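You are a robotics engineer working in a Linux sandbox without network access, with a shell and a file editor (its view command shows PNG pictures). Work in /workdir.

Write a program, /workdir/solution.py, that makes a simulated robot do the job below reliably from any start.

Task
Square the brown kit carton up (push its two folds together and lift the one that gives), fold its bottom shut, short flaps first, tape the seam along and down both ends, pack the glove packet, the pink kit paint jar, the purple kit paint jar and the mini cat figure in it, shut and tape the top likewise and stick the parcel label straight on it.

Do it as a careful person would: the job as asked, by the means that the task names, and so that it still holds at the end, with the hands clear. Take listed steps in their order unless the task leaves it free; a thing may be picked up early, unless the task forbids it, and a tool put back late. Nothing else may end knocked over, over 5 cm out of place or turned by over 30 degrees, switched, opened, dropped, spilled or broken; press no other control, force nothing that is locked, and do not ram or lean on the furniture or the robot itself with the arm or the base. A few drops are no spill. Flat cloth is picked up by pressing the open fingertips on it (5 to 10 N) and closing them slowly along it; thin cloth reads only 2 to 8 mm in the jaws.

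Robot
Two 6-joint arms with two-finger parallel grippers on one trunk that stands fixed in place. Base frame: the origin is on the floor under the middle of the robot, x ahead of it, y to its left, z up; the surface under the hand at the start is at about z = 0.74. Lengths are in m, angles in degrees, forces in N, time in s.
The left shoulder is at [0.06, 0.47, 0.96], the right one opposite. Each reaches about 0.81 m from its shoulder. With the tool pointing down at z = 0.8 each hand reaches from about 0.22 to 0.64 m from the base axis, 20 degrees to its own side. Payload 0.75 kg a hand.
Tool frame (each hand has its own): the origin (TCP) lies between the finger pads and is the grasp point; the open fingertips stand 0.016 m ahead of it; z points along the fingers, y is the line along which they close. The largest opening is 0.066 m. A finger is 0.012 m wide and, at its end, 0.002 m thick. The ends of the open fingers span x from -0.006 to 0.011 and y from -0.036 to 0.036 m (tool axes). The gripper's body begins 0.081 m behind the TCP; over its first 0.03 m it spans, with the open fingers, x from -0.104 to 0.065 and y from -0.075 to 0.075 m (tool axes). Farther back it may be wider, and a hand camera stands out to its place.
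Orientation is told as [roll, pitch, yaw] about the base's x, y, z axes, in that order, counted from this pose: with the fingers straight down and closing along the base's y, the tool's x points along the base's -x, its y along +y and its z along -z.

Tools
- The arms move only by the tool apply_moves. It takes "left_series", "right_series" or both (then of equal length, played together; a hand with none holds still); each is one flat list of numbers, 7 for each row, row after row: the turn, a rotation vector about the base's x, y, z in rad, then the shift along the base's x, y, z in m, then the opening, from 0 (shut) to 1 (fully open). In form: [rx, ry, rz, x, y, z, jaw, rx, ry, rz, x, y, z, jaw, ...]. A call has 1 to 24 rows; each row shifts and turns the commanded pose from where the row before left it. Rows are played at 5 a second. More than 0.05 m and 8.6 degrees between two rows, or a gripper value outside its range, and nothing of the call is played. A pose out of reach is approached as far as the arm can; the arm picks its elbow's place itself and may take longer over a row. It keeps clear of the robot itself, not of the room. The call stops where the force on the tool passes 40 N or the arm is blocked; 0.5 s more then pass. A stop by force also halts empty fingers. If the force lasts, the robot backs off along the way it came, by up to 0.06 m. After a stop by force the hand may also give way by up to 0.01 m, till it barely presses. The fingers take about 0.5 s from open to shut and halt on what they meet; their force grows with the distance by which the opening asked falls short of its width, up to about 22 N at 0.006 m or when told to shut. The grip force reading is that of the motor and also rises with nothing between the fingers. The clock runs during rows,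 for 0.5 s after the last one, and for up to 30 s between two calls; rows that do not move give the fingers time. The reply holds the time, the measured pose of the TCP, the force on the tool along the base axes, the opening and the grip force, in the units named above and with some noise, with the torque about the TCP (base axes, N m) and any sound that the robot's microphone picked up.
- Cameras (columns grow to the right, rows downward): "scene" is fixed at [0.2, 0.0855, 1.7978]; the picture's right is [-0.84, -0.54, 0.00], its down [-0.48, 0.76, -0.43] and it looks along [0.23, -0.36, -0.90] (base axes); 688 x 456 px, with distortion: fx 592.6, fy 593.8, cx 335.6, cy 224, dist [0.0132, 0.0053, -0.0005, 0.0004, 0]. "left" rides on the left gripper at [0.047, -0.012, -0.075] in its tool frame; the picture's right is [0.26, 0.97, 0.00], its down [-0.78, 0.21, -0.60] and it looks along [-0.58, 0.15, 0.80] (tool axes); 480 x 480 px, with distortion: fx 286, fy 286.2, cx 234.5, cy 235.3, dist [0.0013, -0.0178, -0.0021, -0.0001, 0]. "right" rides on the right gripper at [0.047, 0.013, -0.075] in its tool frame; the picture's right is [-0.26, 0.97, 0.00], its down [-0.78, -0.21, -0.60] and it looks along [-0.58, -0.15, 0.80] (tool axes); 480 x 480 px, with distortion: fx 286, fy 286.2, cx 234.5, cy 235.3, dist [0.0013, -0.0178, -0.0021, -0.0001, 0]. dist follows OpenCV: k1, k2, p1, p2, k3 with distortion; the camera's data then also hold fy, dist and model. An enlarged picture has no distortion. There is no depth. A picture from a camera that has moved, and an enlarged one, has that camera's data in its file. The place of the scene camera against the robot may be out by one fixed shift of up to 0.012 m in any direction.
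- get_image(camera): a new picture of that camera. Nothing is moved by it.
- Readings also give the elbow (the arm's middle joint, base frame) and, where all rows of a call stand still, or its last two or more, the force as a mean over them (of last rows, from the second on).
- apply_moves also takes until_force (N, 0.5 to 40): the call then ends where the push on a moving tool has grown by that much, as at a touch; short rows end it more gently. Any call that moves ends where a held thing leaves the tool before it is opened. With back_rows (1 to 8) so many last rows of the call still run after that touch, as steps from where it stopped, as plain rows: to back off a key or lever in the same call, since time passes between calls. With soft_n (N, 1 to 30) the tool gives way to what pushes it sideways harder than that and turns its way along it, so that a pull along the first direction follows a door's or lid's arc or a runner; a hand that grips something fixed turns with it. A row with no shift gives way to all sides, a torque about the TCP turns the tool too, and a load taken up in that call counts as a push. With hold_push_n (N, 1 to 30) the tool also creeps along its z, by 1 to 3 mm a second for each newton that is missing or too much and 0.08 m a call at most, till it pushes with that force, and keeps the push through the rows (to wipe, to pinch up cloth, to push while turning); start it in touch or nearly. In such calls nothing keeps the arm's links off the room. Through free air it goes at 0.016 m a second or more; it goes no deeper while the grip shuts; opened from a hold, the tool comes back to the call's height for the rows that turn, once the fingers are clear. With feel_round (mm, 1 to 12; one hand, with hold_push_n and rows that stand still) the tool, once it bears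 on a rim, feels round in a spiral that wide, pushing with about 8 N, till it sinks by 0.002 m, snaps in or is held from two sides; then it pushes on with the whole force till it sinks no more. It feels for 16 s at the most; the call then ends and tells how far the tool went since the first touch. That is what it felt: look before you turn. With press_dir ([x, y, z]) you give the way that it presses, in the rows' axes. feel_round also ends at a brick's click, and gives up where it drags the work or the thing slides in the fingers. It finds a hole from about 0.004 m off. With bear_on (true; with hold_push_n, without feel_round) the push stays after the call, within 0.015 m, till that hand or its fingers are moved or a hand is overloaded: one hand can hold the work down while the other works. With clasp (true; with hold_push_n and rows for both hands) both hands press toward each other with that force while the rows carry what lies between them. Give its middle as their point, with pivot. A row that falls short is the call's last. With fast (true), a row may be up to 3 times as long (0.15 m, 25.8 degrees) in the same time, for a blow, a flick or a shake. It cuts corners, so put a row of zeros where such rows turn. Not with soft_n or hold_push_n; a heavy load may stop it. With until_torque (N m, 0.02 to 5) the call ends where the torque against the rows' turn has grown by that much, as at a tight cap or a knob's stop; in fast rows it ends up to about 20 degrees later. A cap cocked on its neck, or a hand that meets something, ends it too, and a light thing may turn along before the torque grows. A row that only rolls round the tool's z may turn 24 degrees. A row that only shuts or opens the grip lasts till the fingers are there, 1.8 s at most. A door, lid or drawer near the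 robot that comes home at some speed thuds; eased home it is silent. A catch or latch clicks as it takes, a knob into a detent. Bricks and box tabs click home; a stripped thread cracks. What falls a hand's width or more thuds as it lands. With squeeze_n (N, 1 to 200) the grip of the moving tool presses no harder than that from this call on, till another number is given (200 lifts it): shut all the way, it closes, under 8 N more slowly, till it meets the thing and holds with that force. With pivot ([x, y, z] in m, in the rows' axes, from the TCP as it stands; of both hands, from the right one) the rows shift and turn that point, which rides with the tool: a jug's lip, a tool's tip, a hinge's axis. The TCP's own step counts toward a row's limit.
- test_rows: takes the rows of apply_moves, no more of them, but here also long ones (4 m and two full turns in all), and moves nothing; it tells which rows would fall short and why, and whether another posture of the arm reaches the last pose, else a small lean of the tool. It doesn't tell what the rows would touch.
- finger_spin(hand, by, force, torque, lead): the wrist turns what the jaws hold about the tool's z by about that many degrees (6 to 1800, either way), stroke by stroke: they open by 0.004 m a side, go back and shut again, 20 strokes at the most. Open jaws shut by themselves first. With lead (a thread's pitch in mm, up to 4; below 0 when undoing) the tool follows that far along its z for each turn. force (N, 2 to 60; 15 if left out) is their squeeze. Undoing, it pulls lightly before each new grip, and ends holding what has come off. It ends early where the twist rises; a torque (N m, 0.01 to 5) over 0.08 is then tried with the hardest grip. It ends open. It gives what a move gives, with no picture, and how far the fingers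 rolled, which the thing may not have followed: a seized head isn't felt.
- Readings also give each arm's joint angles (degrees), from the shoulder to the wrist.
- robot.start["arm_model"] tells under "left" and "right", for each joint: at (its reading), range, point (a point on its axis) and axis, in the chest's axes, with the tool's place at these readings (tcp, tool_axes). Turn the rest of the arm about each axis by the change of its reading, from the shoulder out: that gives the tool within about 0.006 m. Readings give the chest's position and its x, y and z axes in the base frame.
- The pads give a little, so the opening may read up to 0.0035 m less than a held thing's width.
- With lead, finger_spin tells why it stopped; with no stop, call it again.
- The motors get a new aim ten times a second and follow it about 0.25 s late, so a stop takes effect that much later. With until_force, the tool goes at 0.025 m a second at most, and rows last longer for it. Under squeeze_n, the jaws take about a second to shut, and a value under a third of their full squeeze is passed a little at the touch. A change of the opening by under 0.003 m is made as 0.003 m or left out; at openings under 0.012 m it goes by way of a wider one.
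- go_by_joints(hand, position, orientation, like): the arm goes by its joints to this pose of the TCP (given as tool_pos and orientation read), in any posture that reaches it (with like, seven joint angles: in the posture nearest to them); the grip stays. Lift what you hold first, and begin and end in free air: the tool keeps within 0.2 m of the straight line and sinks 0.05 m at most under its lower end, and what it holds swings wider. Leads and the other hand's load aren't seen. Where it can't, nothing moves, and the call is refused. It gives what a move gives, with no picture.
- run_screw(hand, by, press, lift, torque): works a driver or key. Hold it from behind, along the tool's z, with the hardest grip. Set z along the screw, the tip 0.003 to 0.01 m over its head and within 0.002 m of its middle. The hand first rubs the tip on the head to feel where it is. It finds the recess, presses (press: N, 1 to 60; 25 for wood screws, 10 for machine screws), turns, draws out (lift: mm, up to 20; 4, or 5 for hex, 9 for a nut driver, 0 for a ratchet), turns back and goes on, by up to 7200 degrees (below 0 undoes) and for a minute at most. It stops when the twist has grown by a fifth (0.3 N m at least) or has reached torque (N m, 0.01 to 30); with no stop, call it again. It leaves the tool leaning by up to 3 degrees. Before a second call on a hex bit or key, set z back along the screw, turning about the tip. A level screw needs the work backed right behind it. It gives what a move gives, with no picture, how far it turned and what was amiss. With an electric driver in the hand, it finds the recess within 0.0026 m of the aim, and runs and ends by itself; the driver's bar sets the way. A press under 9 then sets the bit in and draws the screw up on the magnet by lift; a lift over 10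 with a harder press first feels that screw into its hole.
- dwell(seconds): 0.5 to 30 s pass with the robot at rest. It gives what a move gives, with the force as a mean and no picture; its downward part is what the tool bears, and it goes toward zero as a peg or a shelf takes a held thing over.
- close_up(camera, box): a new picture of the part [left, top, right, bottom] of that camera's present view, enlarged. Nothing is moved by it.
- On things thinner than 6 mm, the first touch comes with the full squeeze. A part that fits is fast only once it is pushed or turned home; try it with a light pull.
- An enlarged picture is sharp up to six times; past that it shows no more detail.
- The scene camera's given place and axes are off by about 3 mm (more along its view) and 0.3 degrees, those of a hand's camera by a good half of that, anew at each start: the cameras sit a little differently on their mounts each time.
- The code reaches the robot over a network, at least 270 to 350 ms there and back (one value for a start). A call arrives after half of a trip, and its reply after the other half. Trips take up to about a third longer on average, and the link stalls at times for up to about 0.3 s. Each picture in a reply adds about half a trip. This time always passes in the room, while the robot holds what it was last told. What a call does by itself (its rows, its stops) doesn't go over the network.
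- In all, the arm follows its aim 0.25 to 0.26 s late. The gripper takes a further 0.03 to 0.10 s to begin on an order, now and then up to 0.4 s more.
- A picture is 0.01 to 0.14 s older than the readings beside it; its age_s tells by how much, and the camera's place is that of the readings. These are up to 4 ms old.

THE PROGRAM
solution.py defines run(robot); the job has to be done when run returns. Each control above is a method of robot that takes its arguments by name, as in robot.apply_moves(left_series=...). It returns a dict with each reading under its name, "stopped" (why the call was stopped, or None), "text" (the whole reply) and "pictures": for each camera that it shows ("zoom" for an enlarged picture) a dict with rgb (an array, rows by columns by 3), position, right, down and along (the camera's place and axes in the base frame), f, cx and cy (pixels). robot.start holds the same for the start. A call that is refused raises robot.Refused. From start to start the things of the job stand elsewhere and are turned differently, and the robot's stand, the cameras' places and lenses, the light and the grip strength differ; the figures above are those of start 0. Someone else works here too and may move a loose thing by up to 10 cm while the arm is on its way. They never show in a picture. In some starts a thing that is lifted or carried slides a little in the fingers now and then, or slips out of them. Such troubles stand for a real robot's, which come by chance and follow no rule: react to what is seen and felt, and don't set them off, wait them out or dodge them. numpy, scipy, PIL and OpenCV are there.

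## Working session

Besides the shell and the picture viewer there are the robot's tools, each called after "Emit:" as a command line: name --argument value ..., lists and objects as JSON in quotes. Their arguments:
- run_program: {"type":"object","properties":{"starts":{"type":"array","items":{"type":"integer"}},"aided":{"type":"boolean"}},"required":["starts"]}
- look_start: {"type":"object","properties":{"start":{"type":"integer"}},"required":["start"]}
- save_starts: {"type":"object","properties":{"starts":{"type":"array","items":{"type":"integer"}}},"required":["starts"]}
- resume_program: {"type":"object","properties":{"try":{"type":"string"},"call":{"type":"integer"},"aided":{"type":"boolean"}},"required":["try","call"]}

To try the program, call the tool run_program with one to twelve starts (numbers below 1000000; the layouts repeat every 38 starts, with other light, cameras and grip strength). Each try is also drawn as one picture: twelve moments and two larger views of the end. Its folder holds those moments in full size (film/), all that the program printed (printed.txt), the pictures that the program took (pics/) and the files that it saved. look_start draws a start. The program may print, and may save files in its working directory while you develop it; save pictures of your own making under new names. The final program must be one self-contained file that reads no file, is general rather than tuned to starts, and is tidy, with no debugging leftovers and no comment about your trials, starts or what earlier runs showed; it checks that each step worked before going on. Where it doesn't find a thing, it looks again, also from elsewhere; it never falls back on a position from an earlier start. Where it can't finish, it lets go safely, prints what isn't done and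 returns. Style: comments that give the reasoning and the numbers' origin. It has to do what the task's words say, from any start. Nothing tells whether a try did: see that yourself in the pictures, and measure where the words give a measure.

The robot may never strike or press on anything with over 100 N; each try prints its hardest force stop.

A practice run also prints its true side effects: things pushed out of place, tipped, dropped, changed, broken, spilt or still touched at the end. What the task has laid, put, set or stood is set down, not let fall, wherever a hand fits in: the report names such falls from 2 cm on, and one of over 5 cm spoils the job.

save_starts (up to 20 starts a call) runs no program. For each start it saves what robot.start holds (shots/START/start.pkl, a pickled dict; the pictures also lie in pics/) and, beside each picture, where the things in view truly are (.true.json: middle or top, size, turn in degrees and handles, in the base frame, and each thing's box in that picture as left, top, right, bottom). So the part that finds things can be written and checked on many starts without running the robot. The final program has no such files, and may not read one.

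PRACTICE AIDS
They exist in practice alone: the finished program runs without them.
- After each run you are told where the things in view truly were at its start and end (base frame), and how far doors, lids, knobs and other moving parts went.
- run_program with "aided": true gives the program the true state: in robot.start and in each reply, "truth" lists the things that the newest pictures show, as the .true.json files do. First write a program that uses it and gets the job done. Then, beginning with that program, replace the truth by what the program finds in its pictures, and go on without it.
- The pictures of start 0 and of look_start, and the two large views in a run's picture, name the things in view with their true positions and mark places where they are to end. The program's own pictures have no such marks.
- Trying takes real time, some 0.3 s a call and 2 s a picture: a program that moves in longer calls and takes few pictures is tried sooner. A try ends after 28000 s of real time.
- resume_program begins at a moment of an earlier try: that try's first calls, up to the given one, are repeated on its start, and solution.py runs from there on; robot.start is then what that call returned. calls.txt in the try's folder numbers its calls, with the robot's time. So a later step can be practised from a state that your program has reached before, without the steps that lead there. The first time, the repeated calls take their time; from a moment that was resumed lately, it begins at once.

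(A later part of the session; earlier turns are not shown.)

```bash
cd /workdir && cat src/a_geom.py src/d_carton.py
```

```text
import re
from copy import copy
from itertools import chain, product

import cv2
import numpy as np
from scipy import ndimage
from scipy.optimize import least_squares
from scipy.spatial import cKDTree
from scipy.spatial.transform import Rotation

# ---------------------------------------------------------------- geometry
# Poses are 4 x 4 matrices in the base frame; lengths are in m and angles in degrees.

X, Y, Z = np.eye(3)
TABLE = 0.74
HANDS, OTHER = ('left', 'right'), {'left': 'right', 'right': 'left'}
DOWN = np.diag([-1.0, 1.0, -1.0])  # the tool's axes at orientation [0, 0, 0]


class Trouble(Exception):
    """A step can't go on as planned."""


def vec(*a):
    return np.array(a, float)


def norm(v):
    return float(np.linalg.norm(v))


def unit(v):
    return np.asarray(v, float) / norm(v)


def cos(a):
    return np.cos(np.radians(a))


def sin(a):
    return np.sin(np.radians(a))


def tan(a):
    return np.tan(np.radians(a))


def wrap(a, period=360):
    return (a + period / 2) % period - period / 2


def heading(v):
    return float(np.degrees(np.arctan2(v[1], v[0])))


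def rot(axis, angle):
    x, y, z = unit(axis)
    k = np.array([[0, -z, y], [z, 0, -x], [-y, x, 0]])
    return np.eye(3) + sin(angle) * k + (1 - cos(angle)) * k @ k


def spin(v):
    """The rotation of a rotation vector given in degrees."""
    return rot(v, norm(v)) if norm(v) > 1e-12 else np.eye(3)


def pose(p=(0, 0, 0), R=np.eye(3)):
    T = np.eye(4)
    T[:3, :3], T[:3, 3] = R, p
    return T


def inv(T):
    return pose(-T[:3, :3].T @ T[:3, 3], T[:3, :3].T)


def at(T, p):
    return np.asarray(p, float) @ T[:3, :3].T + T[:3, 3]


def shifted(T, d):
    return pose(T[:3, 3] + d, T[:3, :3])


def turned(T, axis, angle, about=None):
    about = T[:3, 3] if about is None else np.asarray(about, float)
    R = rot(axis, angle)
    return pose(about + R @ (T[:3, 3] - about), R @ T[:3, :3])


def tool(p, z, y):
    """The tool at p with its fingers along z, closing as nearly along y as that allows."""
    z = unit(z)
    y = unit(y - z * (z @ y))
    return pose(p, np.column_stack([np.cross(y, z), y, z]))


def fingers(tip, z, y):
    """The same for the point between the fingertips, which is 16 mm ahead of the TCP."""
    T = tool(tip, z, y)
    return shifted(T, -T[:3, :3] @ vec(0.003, 0, 0.016))


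def turn_between(A, B):
    """The rotation vector, in rad about the base's axes, that takes pose A to pose B."""
    return Rotation.from_matrix(B[:3, :3] @ A[:3, :3].T).as_rotvec()


def between(A, B, share):
    R = spin(share * np.degrees(turn_between(A, B))) @ A[:3, :3]
    return pose(A[:3, 3] + share * (B[:3, 3] - A[:3, 3]), R)


# ---------------------------------------------------------------- the arms
# Link lengths and joint ranges are those of robot.start["arm_model"]. Its third joint is
# fixed, which leaves six; the left arm is the mirror image of the right one.

SHOULDER = {'left': vec(0.06, 0.47, 0.96), 'right': vec(0.06, -0.47, 0.96)}
MIRROR = {'left': vec(-1, 1, 1, -1, 1, -1), 'right': np.ones(6)}
UPPER_ARM, FOREARM, HAND = np.hypot(0.3, 0.06), 0.3, 0.2
CRANK = np.degrees(np.arctan2(0.06, 0.3))
LOWEST = vec(-175, -104, 2, -175, -105, -175)
HIGHEST = vec(175, 70, 178, 175, 126, 175)


def links(side, q):
    """The tool's pose, the elbow, the wrist and the six joint axes at the joint angles q."""
    q = q * MIRROR[side]
    waist = rot(Z, q[0])
    elbow = SHOULDER[side] + waist @ rot(Y, q[1] + CRANK)[:, 2] * UPPER_ARM
    fore = waist @ rot(Y, q[1] + q[2])
    wrist = elbow + fore[:, 2] * FOREARM
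    rolled = fore @ rot(Z, q[3])
    R = rolled @ rot(Y, q[4]) @ rot(Z, q[5])
    axes = np.array([Z, waist[:, 1], waist[:, 1], fore[:, 2], rolled[:, 1], R[:, 2]])
    return pose(wrist + R[:, 2] * HAND, R), elbow, wrist, axes * MIRROR[side][:, None]


def fk(side, q):
    return links(side, q)[0]


def ik(side, T, give=1e-6):
    """The joint angles for the tool pose T, or None if the arm would miss it by more than give.
    The wrist is always bent the same way, since rows can't take it through its straight pose."""
    w = T[:3, 3] - HAND * T[:3, 2] - SHOULDER[side]
    out = np.hypot(w[0], w[1])
    c = np.clip((w @ w - UPPER_ARM ** 2 - FOREARM ** 2) / (2 * UPPER_ARM * FOREARM), -1, 0.97)
    lean = heading([w[2], out]) - heading([UPPER_ARM + FOREARM * c, FOREARM * np.sqrt(1 - c * c)])
    lean = min(lean, HIGHEST[1] + CRANK - 1e-6)
    fore = vec(w[2] - UPPER_ARM * cos(lean), out - UPPER_ARM * sin(lean))
    pitch = heading(fore) % 360
    M = (rot(Z, heading(w)) @ rot(Y, pitch)).T @ T[:3, :3]
    wrist = heading(M[:, 2]), np.degrees(np.arccos(np.clip(M[2, 2], -1, 1))), heading([-M[2, 0], M[2, 1]])
    q = vec(heading(w), lean - CRANK, pitch - lean + CRANK, *wrist) * MIRROR[side]
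    return q if abs(norm(fore) - FOREARM) < give and (q >= LOWEST).all() and (q <= HIGHEST).all() else None


# ---------------------------------------------------------------- room to move
# The hand is taken as points on a few solids, measured in the scene camera's pictures and
# checked against the gripper's given size. Everything else is taken as boxes.


def solid(near, far, step=0.009):
    """Points on the skin between two rectangles (z, x from, x to, y from, y to) across the tool."""
    points = []
    count = int(abs(near[0] - far[0]) / step) + 2
    for k, (z, x0, x1, y0, y1) in enumerate(np.linspace(near, far, count)):
        xs, ys = (np.linspace(a, b, int(abs(b - a) / step) + 2) for a, b in ((x0, x1), (y0, y1)))
        points += [(x, y, z) for x in xs for y in ys if k in (0, count - 1) or x in (x0, x1) or y in (y0, y1)]
    return np.array(points)


FINGER = np.vstack([solid((0.016, -0.0015, 0.008, 0, 0.002), (-0.04, -0.023, 0.022, 0, 0.022)),
                    solid((-0.048, -0.023, 0.022, 0, 0.023), (-0.081, -0.022, 0.014, 0, 0.028), 0.014)])
PALM = np.vstack([solid((-0.081, -0.028, 0.01, -0.075, 0.075), (-0.106, -0.028, 0.01, -0.075, 0.075), 0.012),
                  solid((-0.083, -0.035, 0.02, -0.03, 0.03), (-0.2, -0.025, 0.025, -0.03, 0.03), 0.018),
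                  solid((-0.097, -0.104, -0.075, -0.022, 0.022), (-0.135, -0.095, -0.03, -0.022, 0.022), 0.014)])
LENS = solid((-0.072, 0.043, 0.06, 0.005, 0.024), (-0.092, 0.04, 0.065, 0.005, 0.024), 0.01)
LINK_RADIUS = 0.045


def hand_points(side, width):
    """The gripper in the tool's frame, with the fingers that far apart."""
    finger = FINGER + Y * width / 2
    return np.vstack([finger, finger * vec(1, -1, 1), PALM, LENS * vec(1, 1 if side == 'right' else -1, 1)])


def link_points(side, q):
    """Points along the middle of the upper arm and the forearm."""
    _, elbow, wrist, _ = links(side, q)
    return np.vstack([np.linspace(SHOULDER[side], elbow, 7), np.linspace(elbow, wrist, 10)])


def gap(points, boxes):
    """The least distance from the points to boxes given as (pose, size); below 0 inside one."""
    least = 0.1
    middle = points.mean(0)
    spread = np.sqrt(((points - middle) ** 2).sum(1).max())
    for T, size in boxes:
        half = np.asarray(size) / 2
        if (np.abs((middle - T[:3, 3]) @ T[:3, :3]) - half).max() - spread < least:
            d = np.abs((points - T[:3, 3]) @ T[:3, :3]) - half
            d = d[d.max(1) < max(least, 0)]
            if len(d):
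                least = min(least, (np.linalg.norm(np.maximum(d, 0), axis=1) + np.minimum(d.max(1), 0)).min())
    return least


def slack(side, q):
    """How far an arm is from stretching, from its joints' ends and from a straight wrist, where
    it would have to whirl. One degree counts as 2 mm."""
    stretch = norm(links(side, q)[2] - SHOULDER[side])
    return min(0.595 - stretch, 0.002 * min(np.minimum(q - LOWEST, HIGHEST - q).min(), q[4] - 8))


# The table, at its largest, and the arms' platform.
FURNITURE = [(pose((0.65, 0, TABLE - 0.1)), (1.0, 3.0, 0.2)), (pose((-0.04, 0, 0.635)), (0.446, 1.3, 0.4))]


class Room:
    """What one arm has to keep clear of: the furniture, some boxes and the other arm."""

    def __init__(self, arm, other, boxes, width, beside=None):
        self.arm, self.boxes = arm, FURNITURE + list(boxes)
        self.points = np.vstack([hand_points(arm.side, width), arm.load])
        track = [other.aim] if beside is None else [other.joints_for(T) for T in beside]
        points = np.vstack([hand_points(other.side, other.width), other.load])
        self.hand = cKDTree(np.vstack([at(other.true_pose(q), points) for q in track]))
        self.limb = cKDTree(np.vstack([link_points(other.side, q + other.zero) for q in track]))

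    def clearance(self, q):
        points = at(self.arm.true_pose(q), self.points)
        limb = link_points(self.arm.side, q + self.arm.zero)
        near = lambda tree, some: tree.query(some, distance_upper_bound=0.15)[0].min()
        # Both arms may be out of place, so they keep 8 mm more from each other than from things.
        arms = min(near(self.hand, points[::4]), near(self.limb, limb) - 2 * LINK_RADIUS,
                   min(near(self.limb, points[::4]), near(self.hand, limb)) - LINK_RADIUS) - 0.008
        return min(arms, gap(points, self.boxes), gap(limb[4:], self.boxes) - LINK_RADIUS)

    def route(self, start, goal):
        """Joint angles to pass on the way, found by growing a random tree from either end."""
        ends = [(q, self.clearance(q)) for q in (start, goal)]

        def free(a, b):
            count = int(np.abs(b - a).max() / 2.5) + 2
            for k in sorted(range(1, count + 1), key=lambda k: -(k & -k)):
                q = a + (b - a) * k / count
                # 25 mm in the open, less where the way begins or ends close to something.
                need = min([0.025] + [had - 0.003 + 0.001 * np.abs(q - end).max() for end, had in ends])
                if self.clearance(q) < need:
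                    return False
            return True

        if free(start, goal):
            return [goal]
        random = np.random.default_rng(0)
        trees = [[start]], [[goal]]
        for n in range(400):
            scatter = min(6 + n / 4, 35)
            via = start + (goal - start) * random.uniform(-0.1, 1.1)
            via = via + scatter * (random.normal(size=6) * vec(0.6, 0.6, 0.6, 1, 1, 1) - vec(0, 0.6, 0, 0, 0, 0))
            via = np.clip(via, np.maximum(LOWEST, vec(-175, -80, 20, -175, 12, -175)), HIGHEST - 5)
            if self.clearance(via) < 0.025:
                continue
            joined = []
            for tree in trees:
                nearest = sorted(tree[1:], key=lambda way: np.abs(way[-1] - via).sum())[:2]
                joined.append(next((way for way in tree[:1] + nearest if free(way[-1], via)), None))
            if all(way is not None for way in joined):
                return joined[0][1:] + [via] + joined[1][::-1]
            for tree, way in zip(trees, joined):
                if way is not None:
                    tree.append(way + [via])
        raise Trouble(f'the {self.arm.side} hand finds no free way')


# ---------------------------------------------------------------- the carton
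# Sizes between the creases, which lie on the inner faces of the board.

LENGTH, WIDTH, HEIGHT, FLAP, BOARD = 0.22, 0.15, 0.102, 0.076, 0.0035
SIDES = {'near': (X, LENGTH, WIDTH), 'far': (-X, LENGTH, WIDTH), 'left': (-Y, WIDTH, LENGTH), 'right': (Y, WIDTH, LENGTH)}

# The rim's height when the carton stands on its unfolded top flaps, and on its shut bottom.
UPSIDE_DOWN, UPRIGHT = TABLE + 0.177, TABLE + HEIGHT + BOARD

# The flat carton's frame lies on the table in the middle of the fold that gives way last, with x
# toward the other fold and y toward the top flaps. Its outline was fitted to close-ups.
FLAT_LENGTH, FLAT_HALF, FLAT_TOP = LENGTH + WIDTH, 0.1265, 0.0122
FLAT = [('brown', 0.5, rectangle(0.02, FLAT_LENGTH - 0.02, -0.105, 0.105, 0.01, 0.02)),
        ('brown', 0.5, border(0.002, FLAT_LENGTH - 0.002, -0.125, 0.125, 0.01, -0.012, 0.006)),
        ('brown', -0.6, border(0.002, FLAT_LENGTH - 0.002, -0.125, 0.125, 0.01, 0.012, 0.006))]


def flat_edges():
    """The edges of the four uppermost flaps; those on the short wall slope up to the slot."""
    edges = []
    for sign in (-1, 1):
        for x0, x1, half, z0, z1 in ((0.0033, WIDTH - 0.0033, 0.123, 0.007, FLAT_TOP),
                                     (WIDTH + 0.0033, FLAT_LENGTH - 0.0033, FLAT_HALF, FLAT_TOP, FLAT_TOP)):
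            corners = [vec(x, sign * y, z) for x, y, z in ((x1, 0.057, z1), (x1, half, z1), (x0, half, z0), (x0, 0.057, z0))]
            corners = corners[::sign]
            edges += zip(corners, corners[1:])
    return edge_points(edges)


class Tube:
    """The carton as it lies in the flat one's frame, with its short walls raised by an angle."""

    names = 'under', 'upper', 'lifted', 'following'

    def __init__(self, frame, angle=2.0):
        self.frame, self.angle = frame, angle

    def on_wall(self, angle, radius, along):
        """A point on the outside of the short wall that is lifted."""
        return at(self.frame, vec(LENGTH, along, BOARD) + rot(Y, -angle) @ vec(radius, 0, -BOARD))

    def as_box(self):
        """The same carton with its bottom flaps, which point toward -y, taken as the upper ones."""
        middle = vec(LENGTH / 2, FLAP - FLAT_HALF, BOARD) + rot(Y, -self.angle)[:, 0] * WIDTH / 2
        return Box(self.frame @ pose(middle, np.column_stack([-X, -Z, -Y])), 90 - self.angle)

    def parts(self, without=()):
        """The walls, each with its flaps, as boxes."""
        raised, foot = rot(Y, -self.angle), BOARD * Z
        walls = ((foot, np.eye(3), LENGTH, -1), (foot + WIDTH * raised[:, 0], np.eye(3), LENGTH, 1),
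                 (foot + LENGTH * X, raised, WIDTH, -1), (foot, raised, WIDTH, 1))
        return [(self.frame @ pose(start + R @ vec(span / 2, 0, out * BOARD / 2), R), (span, 2 * FLAT_HALF, BOARD))
                for name, (start, R, span, out) in zip(self.names, walls) if name not in without]


class Box:
    """The carton as it stands. Its frame lies in the middle between the creases of the long
    upper flaps; x runs along the seam, from the far end to the near one, and z is up."""

    def __init__(self, frame, skew=0.0):
        self.frame, self.skew = frame, skew  # skew: by how much the short walls are turned off square
        self.flaps = dict.fromkeys(SIDES, 0.0)  # 0 is upright, 90 is shut

    def hinge(self, name, angle):
        """A flap's frame: x along its crease, y out of its outer face, z to its free edge."""
        out, span, _ = SIDES[name]
        slanted = rot(Z, -self.skew) @ out
        # The short flaps are creased one board lower, so that the long ones lie on them.
        middle, out = (out * span / 2 - Z * BOARD, slanted) if span == LENGTH else (slanted * span / 2, out)
        along = np.cross(out, Z)
        return self.frame @ pose(middle, rot(along, angle) @ np.column_stack([along, out, Z]))

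    def on_flap(self, name, angle, radius, along=0.0, off=0.0):
        return at(self.hinge(name, angle), (along, BOARD + off, radius))

    def parts(self, without=()):
        """The walls and flaps as boxes, for the check of room."""
        boxes = []
        for name, (_, _, breadth) in SIDES.items():
            crease = self.hinge(name, 0)
            height = (crease[2, 3] if self.frame[2, 2] > 0.9 else UPSIDE_DOWN) - TABLE
            boxes.append((crease @ pose((0, BOARD / 2, -height / 2)), (breadth, BOARD, height)))
            if name not in without:
                middle = pose((0, BOARD / 2, FLAP / 2))
                boxes.append((self.hinge(name, self.flaps[name]) @ middle, (breadth - 2 * BOARD, BOARD, FLAP)))
        return boxes
```

```bash
cd /workdir && cat src/g_fold.py src/h_pack.py
```

```text
# ---------------------------------------------------------------- folding
# A crease springs back by up to 58 degrees. A short flap therefore stays shut only if it has
# been pressed far into the carton; the long ones can't be, and are held until they are taped.

LONG = {'left': 'left', 'right': 'right'}  # which hand takes which flap
SHORT = {'left': 'near', 'right': 'far'}
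PINCH = 0.044  # how far from its crease a flap is held
# Spots on the shut top, round its rim, where the walls bear.
RIM = [vec(sx * x, sy * y, BOARD) for x, y in ((0.097, 0.03), (0.095, 0.06), (0.05, 0.062), (0, 0.062)) for sx in (1, -1) for sy in (1, -1)]


class Folder(Watcher):
    def insist(self, step, done, fault, tries=3, **swings):
        """Does a step until the carton is seen to be as wanted. If the step breaks off, the hands
        let go, and it begins anew from what is then seen."""
        for _ in range(tries):
            if done():
                return
            try:
                step()
            except Trouble as trouble:
                self.report(f'Trying again, as {trouble}.')
                self.withdraw()
            self.find_box(**swings)
        if not done():
            raise Trouble(fault)

    def report(self, text):
        print(text)

    def withdraw(self):
        """Frees the empty hands from the carton, and puts the gun back."""
        for side, arm in self.arms.items():
            if not len(arm.load) and norm(arm.goal - self.homes[side]) > 0.001:
                self.let_go(side)

    def pinch(self, side, name, later=(), leans=(0, 12, -12, 24, -24, 34, -34, 44, -44), beside=None):
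        """Takes a flap from above, in a way that allows the carton these later poses."""
        hinge = self.box.hinge(name, self.box.flaps[name])

        def path(lean, tilt, sign):
            T = hinge @ pose((0, BOARD / 2, PINCH), rot(X, -tilt)) @ fingers(0 * X, tan(lean) * X - Z, sign * Y)
            return [shifted(T, 0.05 * hinge[:3, 2]), T] + [K @ inv(self.box.frame) @ T for K in self.way_through(later)]

        # The carton moves with the hand, so only the first two poses have to keep clear of it.
        reached = lambda way: self.rate(side, [path(*way)], self.things(), beside=[self.homes[OTHER[side]]])[0] > 0.004
        groups = [filter(reached, product(leans, [tilt], (1, -1))) for tilt in (0, 12)]
        way = self.prefer(side, lambda *way: path(*way)[:2], groups, self.around([name]), 0.04, beside)
        above, T = path(*way)[:2]
        self.travel(side, above, self.around(), 0.04)
        self.settle(side)
        self.move({side: T}, speed=0.08)
        self.grip(side, 0, rest=2, squeeze_n=200)
        self.box.frame = shifted(self.box.frame, -PINCH * sin(way[1]) * hinge[:3, 1] * (1, 1, 0))  # tilted pads tilt the flap
        self.check_pinch(side)

    def check_pinch(self, side):
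        if not 0.0015 < self.arms[side].width < 0.007:
            raise Trouble(f'the {side} hand does not hold the flap')

    def let_go(self, *sides):
        self.play({}, jaws=dict.fromkeys(sides, 0.04), rest=1)
        self.back_off(*sides, by=0.055)

    def way_through(self, stations):
        return [between(A, B, k / 3) for A, B in zip([self.box.frame, *stations], stations) for k in range(1, 4)]

    def drag(self, sides, stations):
        """Slides the carton through these poses by the flaps that are pinched."""
        frames = self.way_through(stations)
        holds = {side: inv(self.box.frame) @ self.arms[side].goal for side in sides}
        self.move({side: [K @ hold for K in frames] for side, hold in holds.items()}, speed=0.07, turn=25)
        self.box.frame = frames[-1]
        for side in sides:
            self.check_pinch(side)

    def slide(self, spots, goal, rise=0.0):
        """Slides the carton to the goal under fingertips that press on these spots of its top, which
        may stand higher by rise. Only their ends grip well, so they lean by 18 degrees at the most."""
        frames = [between(self.box.frame, goal, k / 4) for k in range(5)]
        middle, rise, paths = np.mean(list(spots.values()), 0), rise + 0.03, {}
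        for side, spot in spots.items():
            outward = unit((spot - at(inv(frames[2]), SHOULDER[side])) * (1, 1, 0))
            holds = [fingers(spot, outward * sin(lean) - Z * cos(lean), rot(Z, turn) @ X)
                     for lean in (0, 10, 18) for turn in range(0, 360, 30)]
            # The hand is widest toward its -x, which is kept away from the other hand.
            holds = [(hold,) for hold in holds if hold[:3, 0] @ (middle - spot) >= 0]
            beside = [shifted(T, rise * Z) for T in paths['left'][2:3]] if paths else [self.homes[OTHER[side]]]
            hold, = self.best(side, lambda hold: [shifted(K @ hold, rise * Z) for K in frames[::2]], holds, self.things(), 0, beside)
            paths[side] = [K @ hold for K in frames]
        for side, path in paths.items():
            self.travel(side, shifted(path[0], rise * Z), self.around(), 0)
        self.settle(*spots)
        self.move({side: shifted(path[0], 0.006 * Z) for side, path in paths.items()}, speed=0.08)
        self.lower(spots, 4.5, 0.03)
        paths = {side: [shifted(T, Z * (self.arms[side].goal - path[0])[2, 3]) for T in path[1:]] for side, path in paths.items()}
        self.move(paths, speed=0.05, turn=20)
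        # The arms trail their aim, and the pads give by 3 mm.
        beyond = {side: 0.003 * unit((path[-1] - path[-2])[:3, 3] + 1e-9) - self.arms[side].lag * vec(1, 1, 0) for side, path in paths.items()}
        self.move({side: shifted(path[-1], beyond[side]) for side, path in paths.items()}, speed=0.05)
        self.move({side: shifted(path[-1], (0.015 + rise) * Z) for side, path in paths.items()}, speed=0.08)
        self.box.frame = goal

    def slide_box(self, goal):
        """Slides the standing carton to the goal, but turns it by 55 degrees at the most."""
        legs = max(np.ceil(np.degrees(norm(turn_between(self.box.frame, goal))) / 55), 1)
        goal = pose(goal[:3, 3], between(self.box.frame, goal, 1 / legs)[:3, :3])
        # Flaps that stand half open are pressed shut near their edges.
        rim, rise = (RIM, 0) if min(self.box.flaps[name] for name in LONG) > 75 else (RIM[:4], 0.04)
        spot = min(rim, key=lambda spot: max(norm(at(K, spot) - SHOULDER['left']) for K in (self.box.frame, goal)))
        self.slide({'left': spot, 'right': spot * (-1, -1, 1)}, goal, rise)

    def off_place(self, goal):
        """How far the carton's corners are from where they should be."""
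        corners = CORNERS * (LENGTH, WIDTH, 0)
        return np.linalg.norm(at(self.box.frame, corners) - at(goal, corners), axis=1).max()

    def place_box(self, *stations, within=0.025):
        """With an upright short flap in either hand the carton follows exactly, also when it is
        full. Once they are folded, one hand takes it by a long flap, and after that it is slid."""
        def step():
            if max(self.box.flaps[name] for name in LONG) > 30:
                return self.slide_box(stations[-1])
            hands = SHORT if max(self.box.flaps[name] for name in SHORT.values()) < 30 else {'right': 'right'}
            if 'left' not in hands and self.box.flaps['right'] < -30:  # the right hand can't get outside that
                hands = {'left': 'left'}
            way = stations if self.off_place(stations[-1]) > 0.08 else stations[-1:]
            for side, name in hands.items():
                self.pinch(side, name, way)
            self.drag(hands, way)
            self.let_go(*hands)

        self.insist(step, lambda: self.off_place(stations[-1]) < within, 'the carton cannot be brought to its place', 7)

    def plan_stroke(self, side, name, angles, radius, leans, along=0 * X, inside=False, leeway=0.0, beside=None, upright=False):
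        """The poses in which shut fingers turn a flap through these angles, after one that is clear of it.

        A fingertip doesn't slide on the board, so it follows the arc of one point of the flap.
        leans gives how far the finger leans outward at the first and at the last angle."""
        axes, out = self.box.frame[:3, :3], SIDES[name][0]

        def poses(more, aside, turn, over, some=angles[::3] + angles[-1:]):
            path = []
            for angle in some:
                share = np.clip((angle - angles[0]) / (angles[-1] - angles[0]) * 1.4 - 0.4, 0, 1)
                lean = leans[0] + more + share * (leans[1] - leans[0] - more)
                # A flap that hangs outward meets the finger's flank, 25 degrees off its axis, with its edge.
                off = -BOARD if inside else (FLAP - radius) * tan(max(25 - lean - angle, 0))
                tip = self.box.on_flap(name, angle, radius, np.cross(out, Z) @ along + leeway * np.tanh(over), off)
                down = Z + out * tan(lean) + np.cross(out, Z) * tan(aside)
                path.append(fingers(tip, -axes @ down, axes @ rot(Z, turn) @ X))
            return [shifted(path[0], self.box.hinge(name, max(angles[0], 0))[:3, 1] * (-0.025 if inside else 0.03))] + path

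        options = product((0, 10), (0, 8, -8) if upright else (0, 15, -15, 30, -30, 40, -40), range(0, 360, 45), [0])
        boxes = self.around(LONG if name in LONG else [name])
        return poses(*self.best(side, poses, options, boxes, 0, beside, (0, 0 if upright else 4, 10, 0.3)), angles)

    def bend(self, strokes, holder=None):
        for side, stroke in strokes.items():
            self.travel(side, stroke[0], self.around(), 0)
        self.settle(*strokes)
        paths = {side: stroke[1:] + stroke[-1:] for side, stroke in strokes.items()}
        self.trace({**paths, holder: [self.arms[holder].tcp] * len(stroke)} if holder else paths)

    def unbend(self, strokes, flaps, seconds=8):
        """Holds the flaps till their creases have set, and lets them spring back against the fingers."""
        self.call('dwell', seconds=seconds)
        for side, name in flaps.items():
            _, out, up = at(inv(self.box.hinge(name, 0)) @ self.arms[side].tcp, (0.003, 0, 0.016))
            angle = wrap(heading([up, -out]) + np.degrees(BOARD / np.hypot(out, up)) - 30) + 30
            self.box.flaps[name] = np.sign(angle) * (abs(angle) - 17) / 1.445  # measured on these creases
        self.move({side: stroke[:-1][-5:][::-2] for side, stroke in strokes.items()}, speed=0.08)
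        self.back_off(*strokes, by=0.02)

    def fold(self, side, name, *how, **more):
        strokes = {side: self.plan_stroke(side, name, *how, **more)}
        self.bend(strokes)
        self.unbend(strokes, {side: name})

    def fold_short(self, side, name, last, along=0 * X):
        # The finger leans outward to clear the upright flap's edge, and ends upright inside.
        first = min(self.box.flaps[name] - 5, 60)
        angles = [angle for angle in (0, 15, 30, 42, 54, 64, 72, 80, 88, 100, 115, 130, 142, last) if angle > first - 8]
        self.fold(side, name, angles, 0.046, (15, -8), along, leeway=0.03 - 0.6 * norm(along))

    def fold_long(self):
        """The carton is too light to stay put. So the left hand holds its flap while the right one
        folds its own, and that fingertip, upright, then keeps the carton down for the left hand."""
        strokes = {}
        for side, radius, lean, along in (('left', 0.055, 32, 0.03), ('right', 0.052, 10, 0.003)):
            first = self.box.flaps[side] - 2
            angles = list(np.linspace(first, 90, max(int((90 - first) / 14), 2) + 2))
            strokes[side] = self.plan_stroke(side, side, angles, radius, (25 - min(first, 0) / 3, lean), along * X,
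                                             beside=strokes.get('left', [self.homes['right']])[-3:], upright=side == 'right')
        holder = 'left' if max(self.box.flaps[name] for name in LONG) < 30 else None
        if holder:
            self.pinch('left', 'left', beside=strokes['right'])
        self.bend({'right': strokes['right']}, holder)
        self.lower(['right'], 5, 0.012)
        self.box.flaps['right'] = 90
        if holder:
            self.let_go('left')
        self.bend({'left': strokes['left']})
        # The fingers go back no farther than the flaps follow, lest they hook the edges.
        for side, seconds in (('left', 8), ('right', 0.5)):
            self.unbend({side: strokes[side][-4:]}, {side: side}, seconds)

    def splay(self):
        """The hand is wider than the carton, so the long flaps have to hang outward. Both hands
        pull against each other."""
        strokes = {}
        for side in HANDS:
            strokes[side] = self.plan_stroke(side, side, [0, -20, -40, -60, -80, -98], 0.06, (15, 20), inside=True, beside=strokes.get('left'))
        self.bend(strokes)
        self.unbend(strokes, LONG)


# ---------------------------------------------------------------- packing
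# The short flaps sweep through both ends of the carton when they are pressed in. Only the flat
# packet may lie there; the jars and the cat stand in a row across the middle. The packet goes
# in tilted by 15 degrees, which keeps the hand's rail off the short flap above it.

FLOOR = -HEIGHT - 0.0005  # in the middle; the short flaps raise it by a board at the ends
PLACES = {
    PACKET: [pose((0.046 * end, y, FLOOR + BOARD + 0.0195), rot(Y, -15 * end) @ rot(Z, 90))
             for end in (-1, 1) for y in (0.012, -0.012)],
    PINK: [pose((0, 0.047, FLOOR + 0.025), rot(Z, yaw)) for yaw in (90, 70, 110)],
    PURPLE: [pose((0, -0.047, FLOOR + 0.025), rot(Z, yaw)) for yaw in (90, 70, 110)],
    CAT: [pose((0, 0, FLOOR + 0.0385))]}
# How far over its middle each is held, and the squeeze in N; the packet is of thin card.
HOLDS = {PACKET: (0.013, 7), PINK: (0.019, 14), PURPLE: (0.019, 14), CAT: (0.0275, 10)}
PARKED = 0.17  # the work on the carton stays to the right of this y


class Packer(Folder):
    def plan_carry(self, side, name, goals, exact):
        """The tool's poses at both ends and the goal, for the best way to bring a thing to one of
        these goals; None if there is none. Only the packet has to be gripped in one direction."""
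        frame, size, boxes = self.places[name], SIZES[name], self.around([name])
        yaws = (0, 180) if name == PACKET or name == CAT and exact else range(0, 360, 20)
        picks = [frame @ pose(R=rot(Z, yaw)) for yaw in yaws]
        puts = [goal @ pose(R=rot(Z, yaw)) for goal in goals for yaw in ((0, 180) if exact else range(0, 360, 30))]
        plans = []
        for lean in (0, 8, -8, 16, -16, 24, -24) + (34, -34, 44, -44) * (not exact):
            hold = tool((HOLDS[name][0] + 1e-4 * abs(lean)) * Z, rot(Y, lean) @ -Z, Y)
            rate = lambda frames, rise, width: self.rate(side, [[shifted(K @ hold, rise * Z), K @ hold] for K in frames], boxes, width)
            room, pick = rate(picks, 0.07, OPENING if len(yaws) > 2 else min(size[1] + 0.018, OPENING))
            if room > 0.003:
                room_there, put = rate(puts, 0.1, size[1] + 0.008)
                if room_there > 0.003:
                    goal = puts[put] @ inv(picks[pick]) @ frame
                    plans.append((min(room, room_there, 0.0095) - 1e-4 * abs(lean), picks[pick] @ hold, puts[put] @ hold, goal))
                    if min(room, room_there) >= 0.0095:
                        break
        return max(plans, key=lambda plan: plan[0])[1:] if plans else None

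    def descend(self, side, T, speed=0.08):
        """Goes straight to T from a settled pose, and tells whether nothing was in the way."""
        free = self.move({side: T}, speed=speed) and norm(self.arms[side].lag) < 0.009
        if free:
            self.settle(side, tries=2)
        return free

    def pick(self, side, name, T):
        """Takes a thing with the tool at T, as corrected by a last look, and tells whether it has it."""
        arm, size = self.arms[side], SIZES[name]
        self.travel(side, shifted(T, 0.07 * Z), self.around(), OPENING if size[1] > 0.04 else 0.056)
        self.settle(side)
        correction = self.check_place(side, name)
        if correction is None:
            return False
        T = correction @ T
        self.move({side: shifted(T, 0.045 * Z)})
        self.settle(side)
        if self.descend(side, T):
            self.grip(side, 0, rest=3, squeeze_n=HOLDS[name][1])
            if abs(arm.width - size[1]) < 0.011 and self.shift(side, 0.07 * Z) and arm.width > 0.02:
                arm.load = at(inv(T) @ self.places.pop(name), box_points(size))
                return True
        self.release(side, OPENING)
        return False

    def release(self, side, width):
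        """The fingers open wide only when they are over the neighbours, before the hand goes up."""
        arm = self.arms[side]
        arm.load = np.zeros((0, 3))
        self.grip(side, min(arm.width + 0.011, width), rest=2)
        self.shift(side, 0.007 * Z)
        self.grip(side, width)
        self.shift(side, 0.11 * Z if arm.goal[2, 3] < 0.83 else 0.03 * Z)

    def carry(self, side, name, plan):
        """Tries to bring a thing to its goal, and tells whether it was set down there."""
        arm, (pick, put, goal) = self.arms[side], plan
        if not self.pick(side, name, pick):
            return False
        held = self.travel(side, shifted(put, (0.115 if self.boxed(goal) else 0.06) * Z), self.around())
        if held:
            self.settle(side)
            held = self.descend(side, shifted(put, 0.01 * Z))
            held = held and self.move({side: shifted(put, -0.001 * Z)}, speed=0.03)
        held = held and arm.width > 0.02
        self.places[name] = standing(*(goal if held else arm.tcp)[:2, 3], TABLE + SIZES[name][2] / 2,
                                     heading(goal[:3, 0]) * (name in (PACKET, CAT)))
        self.release(side, min(max(arm.width, 0.03) + 0.02, OPENING))
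        if not held:
            self.find_again(name)
        return held

    def boxed(self, frame):
        return isinstance(self.box, Box) and (np.abs(at(inv(self.box.frame), frame[:3, 3]))[:2] < (LENGTH / 2, WIDTH / 2)).all()

    def plan_parking(self, side, name):
        """A way to a spot that lies on the table and leaves a finger's room round the thing: on the
        left, or for the right hand in the middle, from where the left one takes it on."""
        xs = np.arange(0.28, 0.61, 0.012)
        xs, ys = (xs, np.arange(0.45, PARKED + 0.005, -0.012)) if side == 'left' else (xs[:9:2], np.arange(0.04, -0.09, -0.02))
        others, reach = self.around([name]), max(SIZES[name][:2]) / 2
        spots = [pose((x, y, TABLE + SIZES[name][2] / 2)) for y in ys for x in xs
                 if min(x - self.front, self.left_edge - y) > reach + 0.014
                 and gap(vec(x, y, TABLE + 0.005)[None], others) > reach + 0.028]
        return self.plan_carry(side, name, spots[:5], False)

    def clear_table(self):
        """Parks the things to pack on the left, out of the carton's way."""
        for _ in range(16):
            names = sorted((name for name in HOLDS if self.places[name][1, 3] < PARKED), key=lambda name: -self.places[name][1, 3])
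            plans = ((side, name, self.plan_parking(side, name)) for side in HANDS for name in (names if side == 'left' else names[::-1]))
            side, name, plan = next((choice for choice in plans if choice[2]), (None,) * 3)
            if not names:
                return
            if plan is None:
                break
            self.carry(side, name, plan)
            if side == 'right' or self.places[name][1, 3] < PARKED:
                self.go_home(side)
        raise Trouble('the table cannot be cleared for the carton')

    def pack(self):
        for name, places in PLACES.items():
            for _ in range(6):
                # What can't be gripped as it has to go in is first put where it can.
                plan = (self.plan_carry('left', name, [self.box.frame @ place for place in places], True)
                        or self.plan_parking('left', name))
                if plan is None:
                    raise Trouble(f'the {name} cannot be put in')
                self.carry('left', name, plan)
                if self.boxed(self.places[name]):
                    break
            else:
                raise Trouble(f'the {name} does not stay in the fingers')
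            del self.places[name]
```

```bash
cd /workdir && cat src/k_job.py src/j_open.py
```

```text
# ---------------------------------------------------------------- the job
# The gun reaches both ends and the seam only with the carton near one place and heading. It is
# turned over where both hands meet its long walls head on, and packed where the left hand
# comes down into it upright.

TAPING = (0.36, -0.115, 125)
CLASP = 0.078  # how far below the shut bottom the hands hold the carton: level with its weight
LABEL_LENGTH, LABEL_SPOT = 0.114, vec(0, -0.028, BOARD)  # beside the seam, as the leaflet shows


class Job(Opener):
    def short_shut(self, *names):
        """The long flaps jam on short ones that rest at 86 degrees or less."""
        return min(self.box.flaps[name] for name in names) > 88

    def begin_bottom(self):
        if isinstance(self.box, Tube):
            self.stand_up(standing(max(0.335, self.front + 0.065), -0.07, UPSIDE_DOWN, 92))
        else:
            self.pinch('right', 'left')
        if self.box.flaps['near'] < 30:
            # Pushed next to the wall that is held, the first flap squares the carton instead of shearing it.
            self.box.frame = self.box.frame @ pose(-X * sin(self.box.skew) * WIDTH / 2)
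            self.box.skew = 0
            self.fold('left', 'near', [0, 15, 30, 45, 60, 75, 90, 100], 0.063, (15, 5), -0.055 * Y)
        self.fold_short('left', 'near', 162, -0.03 * Y)
        self.let_go('right')

    def shut_bottom(self):
        def far():
            self.pinch('left', 'right', leans=(-24, -12, -34))
            self.fold_short('right', 'far', 157)
            self.let_go('left')

        self.insist(self.begin_bottom, lambda: isinstance(self.box, Box) and self.short_shut('near'), 'a short bottom flap does not stay shut')
        self.insist(far, lambda: self.short_shut('far'), 'a short bottom flap does not stay shut')

    def station(self, z):
        """The place for taping, as near the middle as the things on the table let the carton turn."""
        x, ring = max(TAPING[0], self.front + 0.09), 0.142 * RING
        places = [standing(x - nearer, TAPING[1] - aside, z, TAPING[2]) for aside in (0, 0.015, 0.03, 0.05) for nearer in (0, 0.015)]
        return max(places, key=lambda K: min(gap(ring + (*K[:2, 3], TABLE + 0.03), self.things()), 0.01))

    def tape_end(self, station):
        def step():
            self.place_box(station, within=0.04)
            self.take_gun()
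            if not (laid and self.seam_taped()):
                self.tape()
                laid.append(True)
            self.return_gun()

        laid = []
        self.insist(step, lambda: laid and self.seam_taped() and self.gun_home is None, 'the tape does not hold', 4)

    def seal(self):
        """The gun only works up the end that is far from the left arm. So the carton is turned
        round after one strip, and a second one laps over the first."""
        station = self.station(self.box.frame[2, 3])
        self.insist(lambda: (self.place_box(station), self.fold_long()), lambda: min(self.box.flaps[name] for name in LONG) > 37,
                    'the long flaps do not fold', **dict.fromkeys(LONG, range(-70, 80, 4)))
        self.tape_end(station)
        self.box.frame = self.box.frame @ pose(R=rot(Z, 180))
        self.tape_end(station)

    def clasp(self, side, frame, pitch, off):
        """The open tool with its fingertips on a long wall; frame lies between the two hands."""
        out = SIDES[side][0]
        return frame @ fingers(out * (WIDTH / 2 + BOARD + off), -out * cos(pitch) - Z * sin(pitch), X if side == 'left' else -X)

    def flip_stations(self, frame):
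        """The frames between the hands as the carton goes over, each with the fingers' pitch. They
        always point down by 12 degrees at the table, to keep the hands off it, and never by more."""
        start = frame @ pose(-CLASP * Z)
        (x, y), yaw = frame[:2, 3], heading(frame[:3, 0])
        middle = standing(x + 0.02, y, 0.92, yaw)
        end = standing(x + 0.01, y, UPRIGHT - HEIGHT + CLASP + 0.008, yaw) @ pose(R=rot(Y, 180))
        rolls = [(middle @ pose(R=rot(Y, roll)), 12 * cos(roll)) for roll in range(0, 181, 15)]
        return [(start, 12), (shifted(start, 0.02 * Z), 12)] + rolls + [(end, -12)]

    def flip_room(self, frame):
        stations = self.flip_stations(frame)
        paths = {side: [self.clasp(side, K, pitch, 0) for K, pitch in stations[::3]] + [self.clasp(side, *stations[-1], 0.03)]
                 for side in HANDS}
        return min(self.rate(side, [path], self.things(), 0.06)[0] for side, path in paths.items())

    def swivel(self):
        def step():
            places = [standing(x, y, UPSIDE_DOWN, yaw) for yaw in (178, 190) for x in (0.38, 0.36, 0.34) for y in (-0.12, -0.14)]
            self.slide_box(max(places, key=lambda K: min(self.flip_room(K), 0.015)))

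        self.insist(step, lambda: abs(wrap(heading(self.box.frame[:3, 0]) - 184)) < 16 and self.flip_room(self.box.frame) > 0.004,
                    'there is no room to turn the carton over', 5)

    def flip(self):
        stations = self.flip_stations(self.box.frame)
        for side in HANDS:
            self.travel(side, self.clasp(side, *stations[0], 0.02), self.around(), 0.06)
        self.settle(*HANDS)
        self.move({side: self.clasp(side, *stations[0], -0.009) for side in HANDS}, speed=0.04)
        self.move({side: [self.clasp(side, *station, -0.009) for station in stations[1:]] for side in HANDS}, speed=0.08, turn=25)
        self.lower(HANDS, 2.5, 0.02)
        self.move({side: self.clasp(side, shifted(stations[-1][0], -0.006 * Z), -12, 0.03) for side in HANDS}, speed=0.04)
        self.box = Box(standing(*stations[-1][0][:2, 3], UPRIGHT, heading(self.box.frame[:3, 0])))
        self.find_box()

    def fill(self):
        self.insist(self.splay, lambda: max(self.box.flaps[name] for name in LONG) < -35, 'the long flaps do not hang outward',
                    **dict.fromkeys(LONG, range(-72, 5, 4)))
        taping = self.station(UPRIGHT)
        self.place_box(taping, standing(max(0.315, self.front + 0.055), -0.035, UPRIGHT, 90))
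        self.pack()
        self.place_box(taping)

    def shut_top(self):
        def step():
            self.pinch('left', 'left')
            for name in ('far', 'near'):
                if not self.short_shut(name):
                    self.fold_short('right', name, 152)
            self.let_go('left')

        self.insist(step, lambda: self.short_shut('far', 'near'), 'a short top flap does not stay shut')

    def on_label(self, frame, tilt, sign, aside, hanging):
        """The left tool on the free end of a label that runs along the frame's y. A hanging label
        follows the pads, so the fingers are then turned aside within their plane."""
        T = frame @ fingers(0 * X, Y * cos(tilt) - Z * sin(tilt), sign * Z)
        return turned(T, sign * T[:3, 1] if hanging else Z, aside, frame[:3, 3])

    def take_label(self):
        """Peels the label off by the end that juts out, and holds it over the carton."""
        def path(*way):
            T = self.on_label(self.places[FEEDER] @ pose((0, 0.016 - LABEL_LENGTH / 2, 0)), *way, False)
            return [shifted(T, -0.045 * T[:3, 2]), T]

        for _ in range(4):
            groups = [product((20, 30), (1, -1), [aside]) for aside in (0, -20, 20, -40, 40, -60)]
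            way = self.prefer('left', path, groups, self.around([FEEDER]), 0.025)
            self.travel('left', path(*way)[0], self.around(), 0.025)
            if self.check_place(None, FEEDER) is None:
                continue
            self.move({'left': path(*way)[0]})
            self.settle('left')
            self.descend('left', path(*way)[1], 0.04)
            self.grip('left', 0, rest=3, squeeze_n=200)
            self.shift('left', 0.06 * (Z - self.places[FEEDER][:3, 1]), speed=0.04)
            self.shift('left', 0.08 * Z)
            self.label_hold = way[1:]
            self.travel('left', self.laying(32, 20, up=0.04), self.around())
            feeder = self.places[FEEDER][:3, 3]
            if self.match(FEEDER, [self.look_down(feeder, 0.13)], feeder, 0.02)[0] < SURE[FEEDER]:
                return
        raise Trouble('the label does not come off its feeder')

    def laying(self, angle, tilt, radius=0.096, up=0.0, back=0.0):
        """The left tool with the label rising at that angle from where its far end belongs."""
        tip = LABEL_SPOT + vec(radius * cos(angle) + back - LABEL_LENGTH / 2, 0, radius * sin(angle) + 0.003 + up)
        return self.on_label(self.box.frame @ standing(*tip, 90), tilt, *self.label_hold, True)

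    def stick_label(self):
        """The label hangs by 35 degrees, so its far end touches first and it is laid down about that.
        The right hand holds it while the left one draws its finger from the glue, and presses it on."""
        def dab(lean, aside, turn, x, rise):
            return self.box.frame @ fingers(LABEL_SPOT + vec(x, 0, rise), -(Z + Y * tan(lean) - X * tan(aside)), rot(Z, turn) @ X)

        self.settle('left')
        self.move({'left': [self.laying(*step) for step in ((32, 20, 0.094), (20, 22, 0.095), (10, 24), (1, 26))]}, speed=0.035)
        way = self.best('right', lambda *way: [dab(*way, -0.02, 0.04), dab(*way, -0.02, 0.015)],
                        product((10, 25, 35), (0, 15, 30), range(0, 360, 45)), self.around(LONG))
        self.travel('right', dab(*way, -0.02, 0.03), self.around(), 0)
        self.settle('right')
        self.move({'right': dab(*way, -0.02, -0.008)}, speed=0.04)
        self.grip('left', 0.012, rest=2)
        self.move({'left': [self.laying(1, 26, up=0.007, back=back) for back in (0.012, 0.03)]}, speed=0.02)
        self.move({'left': self.laying(1, 26, up=0.03, back=0.09)})
        presses = [(x, rise) for x in (0.015, 0.045, -0.045) for rise in (0.015, -0.008, 0.015)]
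        self.move({'right': [dab(*way, *spot) for spot in [(-0.02, 0.015)] + presses + [(-0.045, 0.05)]]}, speed=0.04)
        self.find_box()
# ---------------------------------------------------------------- squaring the carton up
# Pushed from both folds the flat carton only tilts, so its lower layer is held down. The long flap
# below juts out 3.5 mm beyond the short one above, and the left fingertip presses on that ledge.
# The right hand pushes the other fold toward the first and lifts it. The creases spring back by
# over 50 degrees, so it goes on to where they end, at 135 degrees.

LEDGE = vec(0.12, -FLAT_HALF + 0.0015, BOARD)
SWING = (8, 16, 25, 35, 46, 58, 72, 86, 100, 112, 122, 130, 138)
FLAT_POINTS = np.vstack([border(0, FLAT_LENGTH, -FLAT_HALF, FLAT_HALF, 0.01, -0.001, 0.012), rectangle(0, FLAT_LENGTH, -0.1, 0.1, 0.01, 0.06)])
FLAT_MIDDLE = vec(FLAT_LENGTH / 2, 0, 0)
FLAT_SPOTS = {'left': vec(0.02, -0.105, 0.008), 'right': vec(0.2, 0, FLAT_TOP)}
# The space that the flaps sweep, from 65 mm up and less the 8 mm that a hand is asked to keep.
SWEPT = pose((0.13, 0, 0.115)), (0.48, 2 * FLAT_HALF - 0.016, 0.1)
# The hand goes 25 mm lower than it is checked at, so the arms' platform is taken that much higher.
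PLATFORM = shifted(FURNITURE[1][0], 0.025 * Z), FURNITURE[1][1]


class Opener(Taper):
    def on_ledge(self, frame, lean, aside, sign, out=0.0, rise=0.0):
        """The left tool, leaning away from the upper layer, with its leading corner on the ledge."""
        way = rot(Z, -aside)
        corner = LEDGE + vec(0, -out, rise) + way @ vec(0.005 * np.sign(aside), 0.002 * cos(lean), 0.002 * sin(lean))
        return frame @ fingers(corner, way @ Y * sin(lean) - Z * cos(lean), sign * Z)

    def under_wall(self, tube, lean, aside, sign, angle, radius=0.125, along=-0.07, rise=0.0):
        """The open right tool with its lower fingertip under the wall at the fold that gives. It is
        nearly in line with the ledge, so that its push doesn't turn the carton."""
        z = tube.frame[:3, :3] @ rot(Z, aside) @ (-X * sin(lean) - Z * cos(lean))
        T = fingers(tube.on_wall(angle, radius, along) + rise * Z, z, sign * Z)
        return shifted(T, sign * T[:3, 1] * (OPENING / 2 + 0.002))

    def plan_opening(self, tube):
        """The room left by the best way for both hands, and the ways."""
        boxes, frame = self.things(), tube.frame
        pins = list(product((44, 40), (20, 0, 30, 40), (1, -1)))
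        paths = [[self.on_ledge(frame, *way, out, 0.016) for out in (0, 0.024)] for way in pins]
        room, pin = self.rate('left', paths, boxes + [(frame @ SWEPT[0], SWEPT[1]), PLATFORM], enough=0.015)
        lifts = list(product((44, 36), (0, 15, -15), (1, -1)))
        paths = [[self.under_wall(tube, *way, angle) for angle in (138, 90, 45)] + [self.under_wall(tube, *way, 0, 0.172, -0.1, 0.02)]
                 for way in lifts]
        more, lift = self.rate('right', paths, boxes + [PLATFORM], OPENING, enough=0.015) if room > 0 else (-1, None)
        # Close to its shoulder the right arm is too stiff to feel for the table.
        more = min(more, (norm((at(frame, (FLAT_LENGTH + 0.025, -0.1, 0)) - SHOULDER['right'])[:2]) - 0.2) / 3)
        return (min(room, more), pins[pin], lifts[lift]) if more > 0 else (-1, None, None)

    def swing_room(self, frame):
        """The room for the carton to swing over, and for the right fingertip on the table."""
        swept = np.vstack([FLAT_POINTS] + [np.linspace((-k, -FLAT_HALF, k), (-k, FLAT_HALF, k), 14) for k in (0.04, 0.075, 0.11)])
        return min(gap(at(frame, swept), self.things()) + 0.002, at(frame, (FLAT_LENGTH + 0.022, -0.1, 0))[0] - self.front)

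    def opening_place(self):
        """The place with the most room for all that, and among equals the one with the least turn."""
        places, now = [], heading(self.box.frame[:3, 0])
        for x, y, yaw in product(np.arange(0.29, 0.385, 0.013), np.arange(-0.19, -0.07, 0.015), (now, *range(-115, -69, 7))):
            frame = standing(x, y, TABLE, yaw) @ pose(-LEDGE * vec(1, 1, 0))
            effort = 1e-4 * abs(yaw - now) + 0.002 * (yaw != now) + 0.04 * abs(y + 0.12)
            places.append((min(self.swing_room(frame), 0.025) - effort, frame))
        best = (-1, None)
        for score, frame in sorted(places, key=lambda place: -place[0]):
            if score > best[0]:
                best = max(best, (score + 2 * (self.plan_opening(Tube(frame))[0] - 0.015), frame), key=lambda place: place[0])
        if best[1] is None:
            raise Trouble('there is no room to open the carton')
        return best[1]

    def bring_flat(self, goal):
        """One fingertip can only shift the flat carton. It is turned by two, at a place where the
        left hand reaches it."""
        start, things = self.box.frame, self.things()
        unturned = shifted(start, at(goal, FLAT_MIDDLE) - at(start, FLAT_MIDDLE))

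        def merit(turning):
            stations = [start, *turning, goal]
            points = np.vstack([at(between(A, B, k / 5), FLAT_POINTS) for A, B in zip(stations, stations[1:]) for k in range(1, 6)])
            reach = max(norm((at(K, FLAT_SPOTS['left']) - SHOULDER['left'])[:2]) for K in turning)
            room = min(gap(points, things), points[:, 0].min() - self.front + 0.08, 0.02)  # it may overhang a little
            way = sum(norm((B - A)[:3, 3]) + 0.2 * (A is not B) for A, B in zip(stations, stations[1:]))
            return room - 3 * max(reach - 0.615, 0) - 0.01 * way

        def pull(goal):
            # From a spot ahead of its middle, the carton trails straight behind.
            ahead = unit(at(inv(start) @ goal, FLAT_MIDDLE) - FLAT_MIDDLE + 1e-9) * vec(0.03, 0.045, 0)
            self.slide({'right': FLAT_MIDDLE + ahead + FLAT_TOP * Z}, goal, rise)

        rise, self.box.angle = WIDTH * sin(self.box.angle - 2), 2  # the fingers press it flat again
        if abs(wrap(heading(goal[:3, 0]) - heading(start[:3, 0]))) < 1:
            return pull(goal)
        offsets = [vec(x, y, 0) for x, y in product(np.arange(-0.15, 0.151, 0.025), repeat=2)]
        first, second = max(((A, B) for offset in offsets for A in (start, shifted(unturned, offset))
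                             for B in (goal, shifted(goal, offset))), key=merit)
        if first is not start:
            return pull(first)
        self.slide(FLAT_SPOTS, second, rise)

    def feel_table(self, side, T, width):
        """By how much higher than at T the fingertip meets the table; it ends 8 mm above it."""
        self.travel(side, shifted(T, 0.035 * Z), self.around(), width)
        self.move({side: shifted(T, 0.006 * Z)})
        self.settle(side)
        error = self.lower([side], 4, 0.035) - T[2, 3]
        self.move({side: shifted(T, (error + 0.008) * Z)})
        return error

    def pin_ledge(self, way, height):
        """Comes in at that height over the lower flap till the upper one stops it, and presses down
        there. Gives how far over the ledge the fingertip then stands: it is 3.5 mm lower on the
        table and 7.5 mm higher on the upper flap."""
        frame = self.box.frame
        error = self.feel_table('left', self.on_ledge(frame, *way, 0.024, -BOARD), 0)
        place = lambda out, rise: self.on_ledge(frame, *way, out, rise + error)
        self.trace({'left': [place(out, height) for out in (0.02, 0.017, 0.014, 0.011, 0.008, 0.005, 0.001, -0.004, -0.008)]}, 0.012)
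        self.shift('left', -Z * (height + 0.017), speed=0.03)
        _, pushed, miss = (self.left.tcp - place(0, 0))[:3, 3] @ frame[:3, :3]
        self.box.frame = frame @ pose(max(pushed - 0.003, 0) * Y)
        # It takes about 8 N to keep the carton from sliding away from the other hand.
        self.shift('left', -Z * np.clip(0.021 - self.left.lag[2], 0, 0.012), speed=0.03)
        return miss

    def lift_fold(self, way):
        """The fingertip doesn't fit under the fold at first and only takes it by its edge, from
        which it would slip later on. So it lifts twice, the second time from farther beneath."""
        error = self.feel_table('right', self.under_wall(self.box, *way, 0, 0.175, -0.1), OPENING)
        place = lambda angle, radius, along, rise=0.0: self.under_wall(self.box, *way, angle, radius, along, rise + error)
        self.trace({'right': [place(0, radius, -0.1, 0.003) for radius in (0.172, 0.167, 0.162)]}, 0.012)
        extra = (self.right.goal - place(0, 0.162, -0.1, 0.003))[:3, 3]
        path = [place(0, 0.142, -0.1, 0.003)] + [place(angle, 0.139, -0.1) for angle in (4, 10, 20, 32, 45)]
        if not self.move({'right': [shifted(T, extra) for T in path]}, speed=0.04, rest=12):
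            return
        self.move({'right': [place(angle, 0.15, -0.1) for angle in (32, 20, 8)] + [place(6, 0.16, -0.07)]}, speed=0.06)
        self.trace({'right': [place(angle, 0.125, -0.07) for angle in SWING]}, most=0.008)
        self.call('dwell', seconds=4)
        self.box.angle = 88
        self.move({'right': [place(angle, 0.125, -0.07) for angle in (122, 105, 88, 72, 60)]}, speed=0.07)

    def opening_room(self, frame):
        return min(self.plan_opening(Tube(frame))[0], self.swing_room(frame), 0.012)

    def square_up(self):
        height, goal, slides = 0.0025, None, 0

        def step():
            nonlocal height, goal, slides
            room = self.opening_room(self.box.frame)
            if room < 0.012:
                goal = self.opening_place() if goal is None else goal
                # The longer it takes to get the carton there, the less room will do.
                if room < max(self.opening_room(goal) - 0.002 - 0.001 * slides, 0.001):
                    slides += 1
                    return self.bring_flat(goal)
            _, pin, lift = self.plan_opening(self.box)
            miss = self.pin_ledge(pin, height)
            if -0.002 < miss < 0.003:
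                self.lift_fold(lift)
                self.back_off('right')
            else:
                height = np.clip(height - 0.0015 * np.sign(miss), -0.001, 0.006)
            self.back_off('left', by=0.06)

        self.insist(step, lambda: self.box.angle > 70, 'the carton does not open', 18)

    def stand_up(self, goal):
        """Takes the upper bottom flap and stands the carton on its top flaps. The hand holds on."""
        tube, self.box = self.box, self.box.as_box()
        centre = pose(-HEIGHT / 2 * Z)
        raised = [pose((*K[:2, 3], 0.93), K[:3, :3]) for K in (self.box.frame @ centre, goal @ centre)]
        stations = [between(*raised, k / 4) @ inv(centre) for k in range(5)] + [shifted(goal, 0.012 * Z)]
        try:
            self.pinch('right', 'left', stations, (-24, -30))
        except Trouble:
            self.box = tube
            raise
        self.drag(['right'], stations)
        self.lower(['right'])
        self.box.frame = goal
```

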